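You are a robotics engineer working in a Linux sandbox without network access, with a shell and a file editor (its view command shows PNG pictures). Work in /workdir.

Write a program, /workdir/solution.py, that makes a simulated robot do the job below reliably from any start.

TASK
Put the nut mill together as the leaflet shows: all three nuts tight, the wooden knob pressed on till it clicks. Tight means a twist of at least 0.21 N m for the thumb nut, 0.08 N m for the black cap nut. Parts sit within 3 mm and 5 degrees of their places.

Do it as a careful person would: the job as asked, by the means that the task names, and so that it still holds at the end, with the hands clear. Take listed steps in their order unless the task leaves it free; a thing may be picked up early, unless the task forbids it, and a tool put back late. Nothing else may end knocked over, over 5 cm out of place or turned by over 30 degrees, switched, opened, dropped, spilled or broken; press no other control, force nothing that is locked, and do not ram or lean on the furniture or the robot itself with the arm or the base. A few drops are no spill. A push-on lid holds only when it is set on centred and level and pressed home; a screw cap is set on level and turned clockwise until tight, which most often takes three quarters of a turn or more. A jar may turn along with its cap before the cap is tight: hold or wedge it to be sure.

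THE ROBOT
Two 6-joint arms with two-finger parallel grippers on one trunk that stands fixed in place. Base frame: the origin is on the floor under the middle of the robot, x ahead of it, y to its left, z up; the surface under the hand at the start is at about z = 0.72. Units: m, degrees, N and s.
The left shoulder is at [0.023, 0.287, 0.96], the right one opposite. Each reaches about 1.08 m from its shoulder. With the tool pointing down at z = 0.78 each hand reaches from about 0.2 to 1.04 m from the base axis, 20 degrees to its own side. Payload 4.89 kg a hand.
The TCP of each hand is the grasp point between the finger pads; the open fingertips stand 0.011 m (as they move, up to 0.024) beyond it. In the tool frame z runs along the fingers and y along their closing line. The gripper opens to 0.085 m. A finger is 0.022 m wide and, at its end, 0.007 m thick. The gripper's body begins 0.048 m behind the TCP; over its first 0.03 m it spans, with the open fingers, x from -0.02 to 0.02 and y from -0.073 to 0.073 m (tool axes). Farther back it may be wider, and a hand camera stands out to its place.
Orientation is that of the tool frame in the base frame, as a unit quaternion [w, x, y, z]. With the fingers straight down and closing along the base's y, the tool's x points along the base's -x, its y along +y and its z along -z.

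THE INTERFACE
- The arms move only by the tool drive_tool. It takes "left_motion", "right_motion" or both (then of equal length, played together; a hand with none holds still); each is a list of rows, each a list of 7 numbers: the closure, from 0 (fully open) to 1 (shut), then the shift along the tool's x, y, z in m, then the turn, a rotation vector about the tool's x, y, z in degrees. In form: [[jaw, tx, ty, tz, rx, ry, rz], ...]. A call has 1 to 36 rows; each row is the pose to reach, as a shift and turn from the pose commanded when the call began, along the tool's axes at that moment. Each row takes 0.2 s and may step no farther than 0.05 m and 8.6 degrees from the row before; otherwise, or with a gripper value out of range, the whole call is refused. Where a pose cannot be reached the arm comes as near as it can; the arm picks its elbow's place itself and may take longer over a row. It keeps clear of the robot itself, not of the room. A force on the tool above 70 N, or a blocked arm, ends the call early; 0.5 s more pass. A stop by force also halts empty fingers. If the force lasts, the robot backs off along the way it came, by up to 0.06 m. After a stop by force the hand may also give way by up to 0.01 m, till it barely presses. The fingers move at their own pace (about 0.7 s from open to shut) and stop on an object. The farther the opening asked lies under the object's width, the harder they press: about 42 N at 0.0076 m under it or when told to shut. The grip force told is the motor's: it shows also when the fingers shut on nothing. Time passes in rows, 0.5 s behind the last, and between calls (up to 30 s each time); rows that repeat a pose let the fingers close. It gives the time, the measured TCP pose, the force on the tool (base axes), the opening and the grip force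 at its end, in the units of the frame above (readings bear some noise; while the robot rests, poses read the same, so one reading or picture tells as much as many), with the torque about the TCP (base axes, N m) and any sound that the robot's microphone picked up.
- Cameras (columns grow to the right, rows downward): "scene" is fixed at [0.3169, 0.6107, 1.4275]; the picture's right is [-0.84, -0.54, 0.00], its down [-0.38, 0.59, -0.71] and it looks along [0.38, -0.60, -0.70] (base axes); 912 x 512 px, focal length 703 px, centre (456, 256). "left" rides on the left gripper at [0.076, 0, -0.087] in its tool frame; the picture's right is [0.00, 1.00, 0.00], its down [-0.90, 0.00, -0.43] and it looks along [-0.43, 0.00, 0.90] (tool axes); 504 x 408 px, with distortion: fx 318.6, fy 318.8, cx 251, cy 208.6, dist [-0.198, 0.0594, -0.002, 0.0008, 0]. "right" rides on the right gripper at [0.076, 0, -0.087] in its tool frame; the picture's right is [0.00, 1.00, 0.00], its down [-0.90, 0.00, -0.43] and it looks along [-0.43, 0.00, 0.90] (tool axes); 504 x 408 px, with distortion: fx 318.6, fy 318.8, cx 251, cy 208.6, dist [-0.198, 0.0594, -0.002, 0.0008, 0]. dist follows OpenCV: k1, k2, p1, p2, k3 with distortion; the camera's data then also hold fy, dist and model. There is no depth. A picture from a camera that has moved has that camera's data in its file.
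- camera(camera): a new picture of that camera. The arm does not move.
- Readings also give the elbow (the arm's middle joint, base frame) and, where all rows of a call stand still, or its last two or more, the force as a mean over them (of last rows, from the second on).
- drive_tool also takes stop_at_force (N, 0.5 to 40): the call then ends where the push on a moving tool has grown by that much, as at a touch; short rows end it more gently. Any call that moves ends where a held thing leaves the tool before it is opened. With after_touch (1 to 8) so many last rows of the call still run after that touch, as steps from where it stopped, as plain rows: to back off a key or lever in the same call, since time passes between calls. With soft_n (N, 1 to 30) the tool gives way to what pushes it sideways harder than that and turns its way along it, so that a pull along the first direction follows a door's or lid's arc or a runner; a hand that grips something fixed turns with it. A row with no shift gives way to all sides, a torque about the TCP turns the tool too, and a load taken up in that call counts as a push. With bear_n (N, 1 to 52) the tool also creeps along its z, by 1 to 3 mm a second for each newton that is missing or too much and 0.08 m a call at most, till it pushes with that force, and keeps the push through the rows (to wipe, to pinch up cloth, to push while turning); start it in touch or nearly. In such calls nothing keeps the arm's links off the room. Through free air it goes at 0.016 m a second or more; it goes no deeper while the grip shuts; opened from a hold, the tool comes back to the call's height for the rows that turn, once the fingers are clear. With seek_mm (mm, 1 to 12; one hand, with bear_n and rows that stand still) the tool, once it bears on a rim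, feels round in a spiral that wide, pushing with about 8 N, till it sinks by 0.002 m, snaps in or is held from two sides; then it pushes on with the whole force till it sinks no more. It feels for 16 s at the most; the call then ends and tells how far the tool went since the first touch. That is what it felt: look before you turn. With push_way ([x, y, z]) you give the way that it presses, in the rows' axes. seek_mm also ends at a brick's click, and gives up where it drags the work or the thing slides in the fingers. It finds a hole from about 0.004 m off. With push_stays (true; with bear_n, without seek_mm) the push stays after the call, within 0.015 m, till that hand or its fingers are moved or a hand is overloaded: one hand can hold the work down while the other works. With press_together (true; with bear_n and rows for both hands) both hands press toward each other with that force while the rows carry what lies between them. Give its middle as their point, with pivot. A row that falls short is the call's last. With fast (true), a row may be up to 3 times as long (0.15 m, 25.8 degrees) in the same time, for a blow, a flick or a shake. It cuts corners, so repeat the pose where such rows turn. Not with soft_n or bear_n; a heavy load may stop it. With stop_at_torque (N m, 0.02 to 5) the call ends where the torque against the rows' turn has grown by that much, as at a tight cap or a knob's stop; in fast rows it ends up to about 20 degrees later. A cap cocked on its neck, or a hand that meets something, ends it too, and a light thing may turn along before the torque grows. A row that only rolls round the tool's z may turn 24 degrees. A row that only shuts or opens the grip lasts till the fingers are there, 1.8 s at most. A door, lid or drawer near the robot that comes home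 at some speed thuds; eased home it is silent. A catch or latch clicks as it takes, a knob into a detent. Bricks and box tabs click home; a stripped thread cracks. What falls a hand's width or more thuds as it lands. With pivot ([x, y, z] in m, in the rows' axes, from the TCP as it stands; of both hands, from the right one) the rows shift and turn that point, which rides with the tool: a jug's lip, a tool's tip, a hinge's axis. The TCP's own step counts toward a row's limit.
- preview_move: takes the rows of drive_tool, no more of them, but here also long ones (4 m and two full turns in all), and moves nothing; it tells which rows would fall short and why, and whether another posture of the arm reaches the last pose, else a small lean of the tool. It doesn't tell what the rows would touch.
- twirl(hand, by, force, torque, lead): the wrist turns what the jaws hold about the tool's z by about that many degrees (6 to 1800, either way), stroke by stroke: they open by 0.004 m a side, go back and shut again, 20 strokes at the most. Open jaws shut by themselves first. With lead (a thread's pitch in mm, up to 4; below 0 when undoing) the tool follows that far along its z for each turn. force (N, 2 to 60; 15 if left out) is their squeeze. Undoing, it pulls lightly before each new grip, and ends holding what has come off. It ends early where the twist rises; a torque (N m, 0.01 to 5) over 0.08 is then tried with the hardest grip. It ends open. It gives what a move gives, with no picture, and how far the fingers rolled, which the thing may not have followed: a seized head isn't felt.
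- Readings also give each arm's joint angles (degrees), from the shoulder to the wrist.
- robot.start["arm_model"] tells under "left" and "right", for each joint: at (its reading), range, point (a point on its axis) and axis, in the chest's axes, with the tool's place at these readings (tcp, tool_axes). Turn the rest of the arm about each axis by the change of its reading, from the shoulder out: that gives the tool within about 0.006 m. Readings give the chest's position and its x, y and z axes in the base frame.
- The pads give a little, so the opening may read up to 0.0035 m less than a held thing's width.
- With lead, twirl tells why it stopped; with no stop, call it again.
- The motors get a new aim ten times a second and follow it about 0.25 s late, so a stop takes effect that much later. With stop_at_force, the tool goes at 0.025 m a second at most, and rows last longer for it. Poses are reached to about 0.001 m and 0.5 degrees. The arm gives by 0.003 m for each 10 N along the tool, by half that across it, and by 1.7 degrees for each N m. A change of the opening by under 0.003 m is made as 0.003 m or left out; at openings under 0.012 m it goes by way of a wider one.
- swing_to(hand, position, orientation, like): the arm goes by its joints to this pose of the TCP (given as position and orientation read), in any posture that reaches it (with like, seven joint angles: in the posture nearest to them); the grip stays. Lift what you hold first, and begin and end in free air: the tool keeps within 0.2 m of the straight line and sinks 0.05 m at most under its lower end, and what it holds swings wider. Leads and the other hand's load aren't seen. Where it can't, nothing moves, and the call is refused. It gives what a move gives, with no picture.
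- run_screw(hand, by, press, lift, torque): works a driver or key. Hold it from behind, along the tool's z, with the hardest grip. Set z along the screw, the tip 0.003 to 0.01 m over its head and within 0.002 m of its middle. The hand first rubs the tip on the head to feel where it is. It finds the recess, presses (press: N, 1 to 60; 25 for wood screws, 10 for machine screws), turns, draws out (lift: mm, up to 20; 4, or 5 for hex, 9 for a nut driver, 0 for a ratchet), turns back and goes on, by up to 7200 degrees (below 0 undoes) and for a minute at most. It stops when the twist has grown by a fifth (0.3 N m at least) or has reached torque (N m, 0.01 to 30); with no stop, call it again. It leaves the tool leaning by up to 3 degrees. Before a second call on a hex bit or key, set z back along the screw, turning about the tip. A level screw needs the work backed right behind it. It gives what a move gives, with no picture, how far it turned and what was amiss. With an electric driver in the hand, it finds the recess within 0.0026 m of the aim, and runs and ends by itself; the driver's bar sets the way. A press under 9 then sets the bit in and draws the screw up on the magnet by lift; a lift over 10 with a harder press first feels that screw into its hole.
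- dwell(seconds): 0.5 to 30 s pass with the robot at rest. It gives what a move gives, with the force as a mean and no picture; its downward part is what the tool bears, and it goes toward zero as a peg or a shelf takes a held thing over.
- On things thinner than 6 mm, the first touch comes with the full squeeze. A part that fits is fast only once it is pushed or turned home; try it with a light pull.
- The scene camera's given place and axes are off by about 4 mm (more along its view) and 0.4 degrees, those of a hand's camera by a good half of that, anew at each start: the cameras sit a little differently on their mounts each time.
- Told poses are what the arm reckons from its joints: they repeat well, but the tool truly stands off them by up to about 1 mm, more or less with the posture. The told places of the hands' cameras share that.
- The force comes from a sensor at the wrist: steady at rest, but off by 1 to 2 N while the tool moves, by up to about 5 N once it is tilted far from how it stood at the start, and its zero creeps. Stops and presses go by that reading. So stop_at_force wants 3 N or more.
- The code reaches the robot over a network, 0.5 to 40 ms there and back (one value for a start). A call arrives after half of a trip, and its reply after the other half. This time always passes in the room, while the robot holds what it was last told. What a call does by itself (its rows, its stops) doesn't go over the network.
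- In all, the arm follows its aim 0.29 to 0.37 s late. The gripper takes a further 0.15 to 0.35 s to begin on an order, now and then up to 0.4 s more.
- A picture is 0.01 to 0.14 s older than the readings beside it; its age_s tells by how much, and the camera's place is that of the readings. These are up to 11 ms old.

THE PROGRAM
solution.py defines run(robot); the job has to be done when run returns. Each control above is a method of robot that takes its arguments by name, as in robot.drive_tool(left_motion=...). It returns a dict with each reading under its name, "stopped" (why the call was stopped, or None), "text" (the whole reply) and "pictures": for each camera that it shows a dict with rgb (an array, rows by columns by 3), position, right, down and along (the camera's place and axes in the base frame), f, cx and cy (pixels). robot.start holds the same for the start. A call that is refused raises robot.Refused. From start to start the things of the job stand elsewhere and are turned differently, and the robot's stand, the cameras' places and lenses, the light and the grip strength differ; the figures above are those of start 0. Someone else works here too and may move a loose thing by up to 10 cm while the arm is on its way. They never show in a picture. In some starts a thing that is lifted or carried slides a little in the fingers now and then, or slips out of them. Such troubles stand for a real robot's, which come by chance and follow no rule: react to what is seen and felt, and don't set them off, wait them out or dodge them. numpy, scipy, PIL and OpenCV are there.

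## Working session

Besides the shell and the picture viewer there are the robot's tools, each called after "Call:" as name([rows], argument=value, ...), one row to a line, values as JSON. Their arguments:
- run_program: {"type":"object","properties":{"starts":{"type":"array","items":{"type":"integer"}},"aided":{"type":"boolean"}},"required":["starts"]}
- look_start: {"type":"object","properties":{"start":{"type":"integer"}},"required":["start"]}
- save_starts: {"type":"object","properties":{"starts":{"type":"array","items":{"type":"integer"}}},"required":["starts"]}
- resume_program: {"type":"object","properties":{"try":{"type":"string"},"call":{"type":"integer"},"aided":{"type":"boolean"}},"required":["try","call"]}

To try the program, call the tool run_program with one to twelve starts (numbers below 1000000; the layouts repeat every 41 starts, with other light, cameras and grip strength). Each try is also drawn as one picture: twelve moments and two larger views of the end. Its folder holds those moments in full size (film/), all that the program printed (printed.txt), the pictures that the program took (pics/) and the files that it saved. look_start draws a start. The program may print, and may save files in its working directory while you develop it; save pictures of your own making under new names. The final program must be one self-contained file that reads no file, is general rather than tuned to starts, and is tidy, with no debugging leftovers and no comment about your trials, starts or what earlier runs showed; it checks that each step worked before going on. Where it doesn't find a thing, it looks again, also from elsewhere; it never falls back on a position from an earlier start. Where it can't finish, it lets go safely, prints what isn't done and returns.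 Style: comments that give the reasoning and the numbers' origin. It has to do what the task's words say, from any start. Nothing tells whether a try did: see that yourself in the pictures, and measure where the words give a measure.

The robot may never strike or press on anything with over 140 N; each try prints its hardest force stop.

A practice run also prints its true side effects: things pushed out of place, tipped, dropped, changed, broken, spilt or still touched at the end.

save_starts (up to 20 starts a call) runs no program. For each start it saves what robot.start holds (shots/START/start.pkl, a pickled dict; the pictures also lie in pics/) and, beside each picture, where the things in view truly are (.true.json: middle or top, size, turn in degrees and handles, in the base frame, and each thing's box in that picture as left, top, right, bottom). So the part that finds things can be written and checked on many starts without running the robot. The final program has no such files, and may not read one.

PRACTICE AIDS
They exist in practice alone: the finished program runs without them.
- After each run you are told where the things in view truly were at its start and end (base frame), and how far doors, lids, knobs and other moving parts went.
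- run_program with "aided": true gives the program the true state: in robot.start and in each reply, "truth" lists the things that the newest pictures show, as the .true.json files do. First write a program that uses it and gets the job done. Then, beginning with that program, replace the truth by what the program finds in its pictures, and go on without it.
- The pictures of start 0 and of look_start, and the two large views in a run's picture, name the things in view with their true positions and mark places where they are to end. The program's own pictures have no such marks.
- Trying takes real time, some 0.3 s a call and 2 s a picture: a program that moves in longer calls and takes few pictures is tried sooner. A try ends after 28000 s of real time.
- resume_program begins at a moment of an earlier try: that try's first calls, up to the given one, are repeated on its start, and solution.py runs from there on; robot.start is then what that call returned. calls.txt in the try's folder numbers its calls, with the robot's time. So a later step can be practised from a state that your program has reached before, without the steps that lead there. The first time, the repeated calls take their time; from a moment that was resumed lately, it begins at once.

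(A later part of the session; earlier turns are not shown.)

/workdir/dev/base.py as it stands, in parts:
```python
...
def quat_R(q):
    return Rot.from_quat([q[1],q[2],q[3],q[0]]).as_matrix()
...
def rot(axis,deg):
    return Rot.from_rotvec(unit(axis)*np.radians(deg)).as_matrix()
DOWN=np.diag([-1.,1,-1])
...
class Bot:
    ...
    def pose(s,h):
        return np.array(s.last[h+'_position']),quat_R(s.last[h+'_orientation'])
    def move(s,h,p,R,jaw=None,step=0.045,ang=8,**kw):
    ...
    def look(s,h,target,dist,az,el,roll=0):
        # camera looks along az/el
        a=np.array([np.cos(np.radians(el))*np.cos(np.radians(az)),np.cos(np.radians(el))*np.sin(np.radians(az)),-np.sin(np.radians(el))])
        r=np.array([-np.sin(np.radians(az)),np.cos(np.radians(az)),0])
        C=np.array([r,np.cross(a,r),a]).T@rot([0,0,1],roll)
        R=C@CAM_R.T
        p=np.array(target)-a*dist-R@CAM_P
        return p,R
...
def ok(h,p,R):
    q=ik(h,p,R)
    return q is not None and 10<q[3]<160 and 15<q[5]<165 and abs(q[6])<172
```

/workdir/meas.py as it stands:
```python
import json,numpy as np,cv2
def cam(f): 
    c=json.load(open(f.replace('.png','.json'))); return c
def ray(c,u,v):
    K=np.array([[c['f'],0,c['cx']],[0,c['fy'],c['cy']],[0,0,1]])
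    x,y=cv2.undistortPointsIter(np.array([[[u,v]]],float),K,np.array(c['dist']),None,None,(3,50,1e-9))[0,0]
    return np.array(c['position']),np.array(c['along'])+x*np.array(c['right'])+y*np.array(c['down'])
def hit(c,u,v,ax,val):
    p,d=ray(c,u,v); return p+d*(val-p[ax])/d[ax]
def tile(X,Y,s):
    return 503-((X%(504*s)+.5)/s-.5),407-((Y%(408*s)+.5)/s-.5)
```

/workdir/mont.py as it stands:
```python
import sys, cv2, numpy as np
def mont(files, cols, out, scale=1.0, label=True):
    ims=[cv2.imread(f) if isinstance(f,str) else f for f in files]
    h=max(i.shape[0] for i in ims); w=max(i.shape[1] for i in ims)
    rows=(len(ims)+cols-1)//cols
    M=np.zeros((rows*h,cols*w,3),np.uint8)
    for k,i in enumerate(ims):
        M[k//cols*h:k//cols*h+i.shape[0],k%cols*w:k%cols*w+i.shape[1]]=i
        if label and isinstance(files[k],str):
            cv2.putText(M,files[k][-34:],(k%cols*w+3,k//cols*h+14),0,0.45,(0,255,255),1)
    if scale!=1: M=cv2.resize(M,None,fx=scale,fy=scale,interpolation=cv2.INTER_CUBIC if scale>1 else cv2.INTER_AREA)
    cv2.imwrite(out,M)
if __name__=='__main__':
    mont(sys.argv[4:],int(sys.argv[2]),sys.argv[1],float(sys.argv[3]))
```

Call:
run_program(starts=[9], aided=true)

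```text
start 9: the program ran to its end; ended at 108 s after 100 calls; force stops 0; side effects: none; picture: runs/009_start9/film.png
truly, at the start (base frame, m): mill body middle [0.681, -0.122, 0.805], turned -90.0 degrees; catch drawer middle [0.769, 0.103, 0.751], turned -82.0 degrees; grinding ring middle [0.64, 0.246, 0.74], turned 0.0 degrees; red hopper middle [0.806, 0.288, 0.751], turned 178.0 degrees; grinding shaft middle [0.602, 0.089, 0.734], turned -84.0 degrees; black bridge middle [0.789, -0.435, 0.74], turned -81.0 degrees; white bush middle [0.679, -0.383, 0.737], turned 36.0 degrees; blue collar middle [0.679, -0.565, 0.732], turned 84.0 degrees; mill crank middle [0.642, -0.502, 0.744], turned -180.0 degrees; thumb nut middle [0.637, -0.256, 0.733], turned 107.0 degrees; thumb nut middle [0.752, -0.567, 0.727], turned 60.0 degrees; black cap nut middle [0.787, -0.265, 0.738], turned -104.0 degrees; wooden knob middle [0.656, -0.313, 0.742], turned -10.0 degrees; mill parts board middle [0.711, -0.402, 0.728], turned -81.0 degrees; hopper board middle [0.709, 0.146, 0.731], turned -90.0 degrees; small zip bag middle [0.882, -0.319, 0.722]
truly, at the end (base frame, m): mill body middle [0.681, -0.122, 0.805], turned -90.0 degrees; catch drawer middle [0.769, 0.103, 0.751], turned -82.0 degrees; grinding ring middle [0.64, 0.246, 0.74], turned 0.0 degrees; red hopper middle [0.806, 0.288, 0.751], turned 178.0 degrees; grinding shaft middle [0.602, 0.089, 0.734], turned -84.0 degrees; black bridge middle [0.789, -0.435, 0.74], turned -81.0 degrees; white bush middle [0.679, -0.383, 0.737], turned 36.0 degrees; blue collar middle [0.679, -0.565, 0.732], turned 84.0 degrees; mill crank middle [0.642, -0.502, 0.744], turned -180.0 degrees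; thumb nut middle [0.637, -0.256, 0.733], turned 107.0 degrees; thumb nut middle [0.752, -0.567, 0.727], turned 60.0 degrees; black cap nut middle [0.787, -0.265, 0.738], turned -104.0 degrees; wooden knob middle [0.656, -0.313, 0.742], turned -10.0 degrees; hopper board middle [0.709, 0.146, 0.731], turned -90.0 degrees; clear tub middle [0.951, 0.189, 0.747], turned -90.0 degrees; small zip bag middle [0.872, 0.383, 0.722]
no mill 0 85 0 [ 0.69986721 -0.122       0.96092455]
0 0.0853 0.0
0.3 0.0601 0.2
0.5 0.0433 0.1
0.65 0.03 0.0
0.8 0.0172 0.0
0.9 0.0084 0.1
1 0.0 24.3
```

```bash
cd /workdir; python3 -c "
import cv2,glob,numpy as np,pickle
from mont import mont
L=pickle.load(open(glob.glob('runs/*_start9/log.pkl')[0],'rb'))
print([l['name'] for l in L])
def g(f): return cv2.rotate((255*(f[...,::-1]/255.)**0.6).astype(np.uint8),cv2.ROTATE_180)
mont([g(l['pic']['rgb'])[:,100:404] for l in L if l['name']=='grip'],5,'v/a.png',1.3)"
```

```text
['mill', 'mill', 'mill', 'mill', 'mill', 'mill', 'mill', 'mill', 'mill', 'mill', 'mill', 'mill', 'mill', 'mill', 'mill', 'g', 'grip', 'grip', 'grip', 'grip', 'grip', 'jaw', 'jaw', 'jaw', 'jaw', 'jaw', 'jaw', 'jaw']
```

View /workdir/v/a.png

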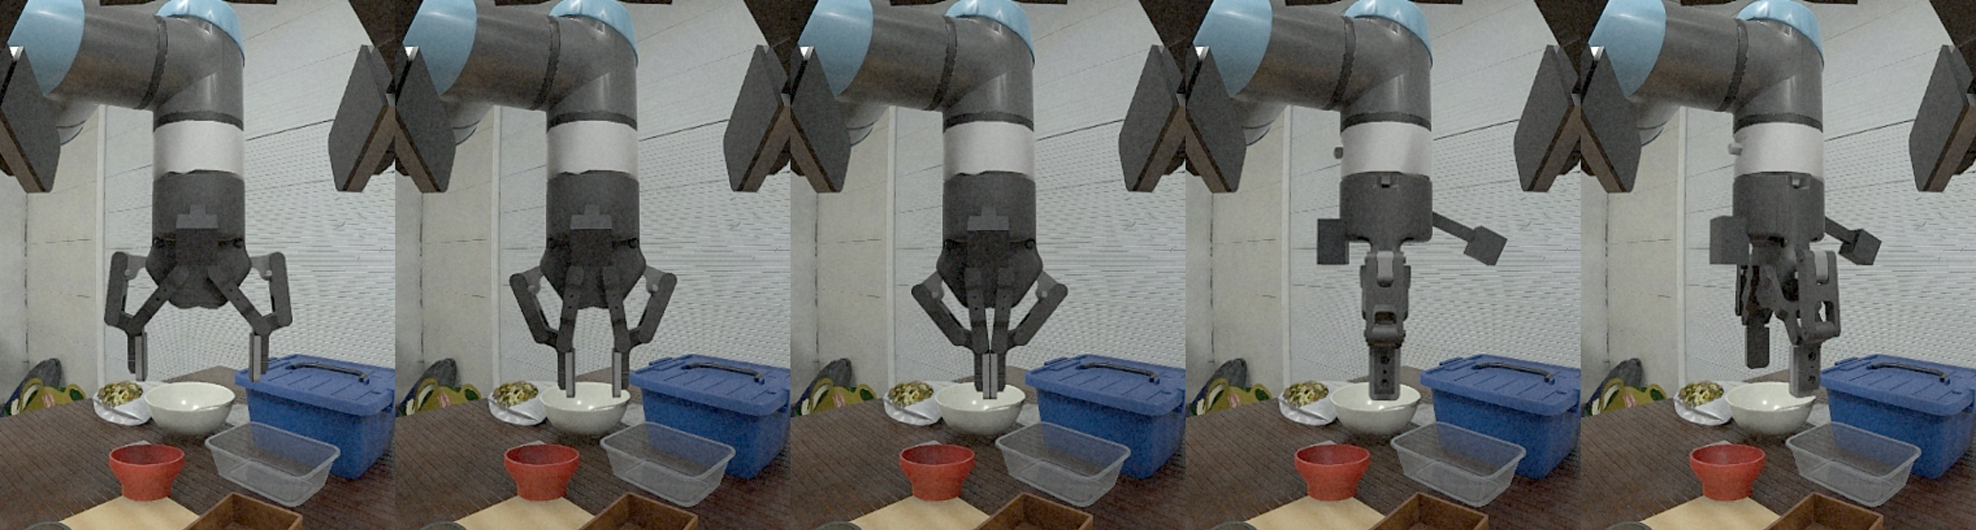

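```bash
cd /workdir; ls runs; python3 -c "
from meas import *
import pickle,glob
from dev.base import quat_R
np.set_printoptions(precision=0,suppress=True)
L=[l for l in pickle.load(open(glob.glob('runs/*_start9/log.pkl')[0],'rb')) if l['name']=='grip']
def m(k,ax,val,**pts):
    l=L[k]; p=np.array(l['last']['left_position']); R=quat_R(l['last']['left_orientation'])
    print(k,l['last']['left_finger_gap'],l['last']['left_joint angles'])
    s=''
    for n,(X,Y) in pts.items():
        u=503-(100+(X-k*395.2+.5)/1.3-.5); v=407-((Y+.5)/1.3-.5)
        o,d=ray(l['pic'],u,v); o=R.T@(o-p); d=R.T@d
        s+=f'{n}{(o+d*(val-o[ax])/d[ax])*1000} '
    print(s)
m(0,0,0,tipL=(146,380),tipLo=(128,378),f1=(126,338),f2=(105,318),k=(112,253),k2=(289,254),k3=(293,320),palm=(198,309),b1=(152,238),b2=(246,238),w1=(153,176),w2=(153,120),w3=(152,60),top=(200,0))
m(0,0,0.076,c1=(175,228),c2=(219,228),c3=(175,268))
m(1,0,0,tip=(575,396),tipo=(560,394),f1=(556,352),f2=(533,338),k=(509,278),k1=(520,268),inner=(574,345),palm=(593,309))
m(2,0,0,tip=(990,398),tipo=(974,396),f1=(972,356),f2=(950,342),k=(912,292),k1=(920,282))
m(3,1,0,a=(1318,219),b=(1318,264),c=(1346,264),d=(1482,226),e=(1507,238),f=(1496,266),g=(1466,252),s=(1433,216),base=(1432,240),bas2=(1341,180),plug=(1334,153))
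m(3,1,-0.05,l1=(1361,255),l2=(1411,255),l3=(1366,335),l4=(1405,335),t=(1368,398),t2=(1399,398))
m(3,1,0.05,l1=(1361,255),l2=(1411,255),l3=(1366,335),l4=(1405,335),t=(1368,398),t2=(1399,398))
"
```

```text
004_start1
005_start1
006_start20
007_start5
008_start0
008_start11
008_start3
008_start7
009_start9Traceback (most recent call last):
  File "<string>", line 16, in <module>
    m(0,0,0,tipL=(146,380),tipLo=(128,378),f1=(126,338),f2=(105,318),k=(112,253),k2=(289,254),k3=(293,320),palm=(198,309),b1=(152,238),b2=(246,238),w1=(153,176),w2=(153,120),w3=(152,60),top=(200,0))
    ~^^^^^^^^^^^^^^^^^^^^^^^^^^^^^^^^^^^^^^^^^^^^^^^^^^^^^^^^^^^^^^^^^^^^^^^^^^^^^^^^^^^^^^^^^^^^^^^^^^^^^^^^^^^^^^^^^^^^^^^^^^^^^^^^^^^^^^^^^^^^^^^^^^^^^^^^^^^^^^^^^^^^^^^^^^^^^^^^^^^^^^^^^^^^^^^^^
TypeError: m() got multiple values for argument 'k'
```

```bash
cd /workdir; python3 -c "
from meas import *
import pickle,glob
from dev.base import quat_R
np.set_printoptions(precision=0,suppress=True)
L=[l for l in pickle.load(open(glob.glob('runs/*_start9/log.pkl')[0],'rb')) if l['name']=='grip']
def m(k,ax,val,/,**pts):
    l=L[k]; p=np.array(l['last']['left_position']); R=quat_R(l['last']['left_orientation'])
    print(k,l['last']['left_finger_gap'],l['last']['left_joint angles'])
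    s=''
    for n,(X,Y) in pts.items():
        u=503-(100+(X-k*395.2+.5)/1.3-.5); v=407-((Y+.5)/1.3-.5)
        o,d=ray(l['pic'],u,v); o=R.T@(o-p); d=R.T@d
        s+=f'{n}{(o+d*(val-o[ax])/d[ax])*1000} '
    print(s)
m(0,0,0,tipL=(146,380),tipLo=(128,378),f1=(126,338),f2=(105,318),k=(112,253),k2=(289,254),k3=(293,320),palm=(198,309),b1=(152,238),b2=(246,238),w1=(153,176),w2=(153,120),w3=(152,60),top=(200,0))
m(0,0,0.076,c1=(175,228),c2=(219,228),c3=(175,268))
m(1,0,0,tip=(575,396),tipo=(560,394),f1=(556,352),f2=(533,338),k=(509,278),k1=(520,268),inner=(574,345),palm=(593,309))
m(2,0,0,tip=(990,398),tipo=(974,396),f1=(972,356),f2=(950,342),k=(912,292),k1=(920,282))
m(3,1,0,a=(1318,219),b=(1318,264),c=(1346,264),d=(1482,226),e=(1507,238),f=(1496,266),g=(1466,252),s=(1433,216),base=(1432,240),bas2=(1341,180),plug=(1334,153))
m(3,1,0.05,l1=(1361,255),l2=(1411,255),l3=(1366,335),l4=(1405,335),t=(1368,398),t2=(1399,398))
"
```

```text
0 0.0853 [15.3, 35.5, 0.0, 71.3, 106.5, 90.0, 60.3]
tipL[ 0. 42. 11.] tipLo[ 0. 57. 10.] f1[  0.  58. -23.] f2[  0.  76. -39.] k[  0.  70. -92.] k2[  0. -72. -92.] k3[  0. -76. -38.] palm[  0.   1. -47.] b1[   0.   38. -104.] b2[   0.  -38. -104.] w1[   0.   37. -154.] w2[   0.   38. -201.] w3[   0.   40. -254.] top[   0.   -0. -312.] 
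0 0.0853 [15.3, 35.5, 0.0, 71.3, 106.5, 90.0, 60.3]
c1[  76.   15. -106.] c2[  76.  -12. -106.] c3[ 76.  15. -81.] 
1 0.0304 [15.3, 35.3, 0.0, 71.8, 107.2, 89.9, 60.3]
tip[ 0. 15. 24.] tipo[ 0. 28. 22.] f1[  0.  30. -13.] f2[  0.  49. -24.] k[  0.  68. -72.] k1[  0.  59. -80.] inner[  0.  16. -18.] palm[  0.   1. -47.] 
2 0.0 [15.4, 35.4, 0.0, 71.7, 107.3, 89.9, 60.4]
tip[ 0.  1. 25.] tipo[ 0. 14. 23.] f1[  0.  15. -10.] f2[  0.  32. -22.] k[  0.  63. -62.] k1[  0.  56. -70.] 
3 0.0853 [15.4, 35.7, 0.0, 71.0, 106.4, 90.2, 150.6]
a[ -55.    0. -120.] b[-55.   0. -84.] c[-32.   0. -84.] d[  77.    0. -115.] e[  98.    0. -106.] f[ 89.   0. -83.] g[ 64.   0. -94.] s[  37.    0. -123.] base[  37.    0. -103.] bas2[ -37.    0. -151.] plug[ -43.    0. -174.] 
3 0.0853 [15.4, 35.7, 0.0, 71.0, 106.4, 90.2, 150.6]
l1[-17.  50. -91.] l2[ 17.  50. -91.] l3[-14.  50. -36.] l4[ 13.  50. -36.] t[-12.  50.   8.] t2[ 9. 50.  8.] 
```

```bash
cd /workdir; cat > dev/ex1.py <<'E'
def run(robot):
    b=Bot(robot)
    T={}
    for t in robot.start['truth']: T.setdefault(t['name'],t)
    log=[]
    def shot(h,name):
        r=b.r.camera(camera=h)
        log.append(dict(name=name,hand=h,pic=r['pictures'][h],pose=b.pose(h),truth=r['truth'],last={k:v for k,v in b.last.items() if k not in('pictures','truth')}))
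    def tip(g): return 0.011+np.sqrt(.0575**2-(.037-(.0854-g)/2)**2)-.044
    def grip(h,g):
        b.jaw[h]=1-g/.0854; b.last=robot.drive_tool(**{h+'_motion':[[b.jaw[h],0,0,0,0,0,0]]})
    def show(h,name,off,ztip,w,yaw,back=True):
        o='left' if h=='right' else 'right'; s=1 if h=='left' else -1
        c=np.array(T[name]['centre']); p=c+[off[0],off[1],0]; p[2]=ztip+tip(w)
        R=rot([0,0,1],yaw)@DOWN
        b.move(h,[p[0],p[1],0.95],R,jaw=1-(w+.02)/.0854); b.move(h,p,R); grip(h,0)
        f0=b.last[h+'_contact_force']
        b.move(h,[p[0],p[1],0.95],R)
        q=np.array([0.68,0.06*s,1.0]); b.move(h,q,R)
        r=robot.dwell(seconds=.5); print(name,r[h+'_finger_gap'],r[h+'_grasp_force'],r[h+'_contact_force'],r[h+'_moment'])
        shot(h,name)
        ctr=q+(c-p)
        for el,dy in ((0,0),(-25,50)):
            Rq=rot([0,0,1],dy*s)@R
            b.move(h,q,Rq); ctr=q+rot([0,0,1],dy*s)@(c-p)
            pp,RR=b.look(o,ctr,0.165 if w>.02 else 0.2,25*s,el)
            if ok(o,pp,RR): b.move(o,pp,RR); b.move(o,pp,RR); shot(o,name)
            else: print('no view',name,el)
        b.move(o,pp-RR[:,2]*.05,RR)
        b.move(h,[p[0],p[1],0.95],R); b.move(h,p+[0,0,.0005],R); grip(h,w+.02); b.move(h,[p[0],p[1],0.95],R)
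    if T['mill body']['centre'][0]>.72:
        b.move('left',[0.55,0.2,1.0],b.look('left',[0,0,0],.1,-25,0)[1])
        for n,w,z in (('white bush',.028,.739),('blue collar',.024,.735),('thumb nut',.03,.737),('black cap nut',.03,.738)):
            show('right',n,(0,0),z,w,0)
        show('right','mill crank',(0,0),.737,.024,90)
    else:
        b.move('right',[0.55,-0.2,1.0],b.look('right',[0,0,0],.1,25,0)[1])
        show('left','grinding ring',(0,0),.746,.058,72)
        show('left','red hopper',(0,0.049),.771,.004,0)
        y=np.radians(T['catch drawer']['yaw'])
        show('left','catch drawer',(-.04*np.sin(y)*-1,-.04*np.cos(y)),.763,.007,90)
    pickle.dump(log,open('log.pkl','wb'))
E
cat dev/base.py dev/ex1.py > solution.py
```

```text
(no output)
```

Call:
run_program(starts=[33,20], aided=true)

```text
start 33: the program ran to its end; ended at 141 s after 101 calls; force stops 0; side effects: none; picture: runs/010_start33/film.png
truly, at the start (base frame, m): mill body middle [0.74, -0.04, 0.805], turned -89.0 degrees; catch drawer middle [0.732, 0.161, 0.751], turned -4.0 degrees; grinding ring middle [0.686, 0.332, 0.74], turned -3.0 degrees; red hopper middle [0.829, 0.327, 0.754], turned 153.0 degrees; grinding shaft middle [0.855, 0.111, 0.736], turned 73.0 degrees; black bridge middle [0.856, -0.377, 0.74], turned -87.0 degrees; white bush middle [0.801, -0.198, 0.737], turned -148.0 degrees; blue collar middle [0.724, -0.391, 0.734], turned 140.0 degrees; mill crank middle [0.789, -0.376, 0.749], turned -87.0 degrees; thumb nut middle [0.709, -0.23, 0.735], turned -87.0 degrees; thumb nut middle [0.768, -0.29, 0.735], turned -71.0 degrees; black cap nut middle [0.766, -0.467, 0.738], turned 13.0 degrees; wooden knob middle [0.703,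 -0.459, 0.742], turned -97.0 degrees; hopper board middle [0.749, 0.228, 0.731], turned -93.0 degrees; mill parts board middle [0.781, -0.336, 0.728], turned -87.0 degrees
truly, at the end (base frame, m): mill body middle [0.74, -0.04, 0.805], turned -89.0 degrees; catch drawer middle [0.732, 0.161, 0.751], turned -4.0 degrees; grinding ring middle [0.686, 0.332, 0.74], turned -3.0 degrees; red hopper middle [0.829, 0.327, 0.754], turned 153.0 degrees; grinding shaft middle [0.855, 0.111, 0.736], turned 73.0 degrees; black bridge middle [0.856, -0.377, 0.74], turned -87.0 degrees; white bush middle [0.802, -0.199, 0.737], turned -147.0 degrees; blue collar middle [0.723, -0.391, 0.734], turned 140.0 degrees; mill crank middle [0.789, -0.368, 0.749], turned -90.0 degrees; thumb nut middle [0.71, -0.23, 0.735], turned -87.0 degrees; thumb nut middle [0.768, -0.29, 0.735], turned -71.0 degrees; black cap nut middle [0.766, -0.467, 0.738], turned 13.0 degrees; wooden knob middle [0.705, -0.46, 0.741], turned -37.0 degrees; mill parts board middle [0.781, -0.336, 0.728], turned -87.0 degrees; flour scoop middle [0.95, -0.48, 0.736], turned -86.0 degrees; small zip bag middle [0.932, -0.219, 0.722]
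truly, parts that move: kitchen scale tare button slides from 0 (shut) to 2 (open) mm: -0 at the start, -0 to -0 on the way, -0 at the end
white bush 0.0267 28.7 [-0.4, -0.1, -0.8] [0.02, -0.03, -0.01]
blue collar 0.024 29.0 [0.3, -0.3, 0.1] [0.06, 0.04, 0.01]
thumb nut 0.03 29.5 [0.0, -0.5, -1.4] [0.11, 0.0, -0.01]
black cap nut 0.03 28.5 [0.1, -0.7, -0.4] [0.13, 0.02, -0.02]
mill crank 0.0248 28.5 [0.0, 0.2, -1.6] [-0.02, 0.02, 0.01]

start 20: the program ran to its end; ended at 83 s after 61 calls; force stops 0; side effects: none; picture: runs/010_start20/film.png
truly, at the start (base frame, m): mill body middle [0.636, -0.087, 0.805], turned -92.0 degrees; catch drawer middle [0.655, 0.107, 0.751], turned -90.0 degrees; grinding ring middle [0.581, 0.337, 0.74], turned 162.0 degrees; red hopper middle [0.741, 0.246, 0.754], turned 135.0 degrees; grinding shaft middle [0.556, 0.216, 0.739], turned -2.0 degrees; black bridge middle [0.738, -0.409, 0.74], turned -93.0 degrees; white bush middle [0.68, -0.222, 0.737], turned -24.0 degrees; blue collar middle [0.542, -0.26, 0.726], turned 112.0 degrees; mill crank middle [0.602, -0.518, 0.738], turned -14.0 degrees; thumb nut middle [0.582, -0.309, 0.735], turned -109.0 degrees; thumb nut middle [0.652, -0.302, 0.735], turned 74.0 degrees; black cap nut middle [0.615, -0.419, 0.738], turned 156.0 degrees; wooden knob middle [0.746, -0.298, 0.742], turned -171.0 degrees; hopper board middle [0.655, 0.192, 0.731], turned -90.0 degrees; mill parts board middle [0.669, -0.359, 0.728], turned -93.0 degrees; flour scoop middle [0.85, -0.53, 0.736], turned -86.0 degrees
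truly, at the end (base frame, m): mill body middle [0.636, -0.087, 0.805], turned -92.0 degrees; catch drawer middle [0.657, 0.107, 0.751], turned -90.0 degrees; grinding ring middle [0.581, 0.337, 0.74], turned 163.0 degrees; red hopper middle [0.74, 0.246, 0.754], turned 135.0 degrees; grinding shaft middle [0.556, 0.216, 0.739], turned -1.0 degrees; black bridge middle [0.738, -0.409, 0.74], turned -93.0 degrees; white bush middle [0.68, -0.222, 0.737], turned -24.0 degrees; blue collar middle [0.542, -0.26, 0.726], turned 112.0 degrees; mill crank middle [0.602, -0.518, 0.738], turned -14.0 degrees; thumb nut middle [0.582, -0.309, 0.735], turned -109.0 degrees; thumb nut middle [0.652, -0.302, 0.735], turned 74.0 degrees; black cap nut middle [0.615, -0.419, 0.738], turned 156.0 degrees; wooden knob middle [0.746, -0.298, 0.742], turned -171.0 degrees; hopper board middle [0.655, 0.192, 0.731], turned -90.0 degrees; small zip bag middle [0.835, -0.048, 0.722]; clear tub middle [0.9, 0.239, 0.747], turned -90.0 degrees
grinding ring 0.0577 24.2 [-0.1, 0.3, -1.4] [-0.06, -0.01, 0.02]
red hopper 0.0025 19.5 [0.6, 0.4, -1.4] [0.0, 0.09, 0.02]
catch drawer 0.0081 24.3 [0.2, 0.2, -1.7] [-0.02, 0.08, 0.0]
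```

```bash
cd /workdir; python3 -c "
import cv2,glob,numpy as np,pickle
from mont import mont
def g(f): return cv2.rotate((255*(f[...,::-1]/255.)**0.6).astype(np.uint8),cv2.ROTATE_180)
L=pickle.load(open(glob.glob('runs/010_start33/log.pkl')[0],'rb'))
print([l['name'] for l in L])
mont([g(l['pic']['rgb'])[(130 if k%3 else 50):(280 if k%3 else 200),(130 if k>11 else 170):(374 if k>11 else 334)] for k,l in enumerate(L) if k<12],6,'v/a.png',2)
M=L[12:]+pickle.load(open(glob.glob('runs/010_start20/log.pkl')[0],'rb'))
mont([g(l['pic']['rgb'])[20:320,90:414] for k,l in enumerate(M)],4,'v/b.png',1.5)
"
```

```text
['white bush', 'white bush', 'white bush', 'blue collar', 'blue collar', 'blue collar', 'thumb nut', 'thumb nut', 'thumb nut', 'black cap nut', 'black cap nut', 'black cap nut', 'mill crank', 'mill crank', 'mill crank']
```

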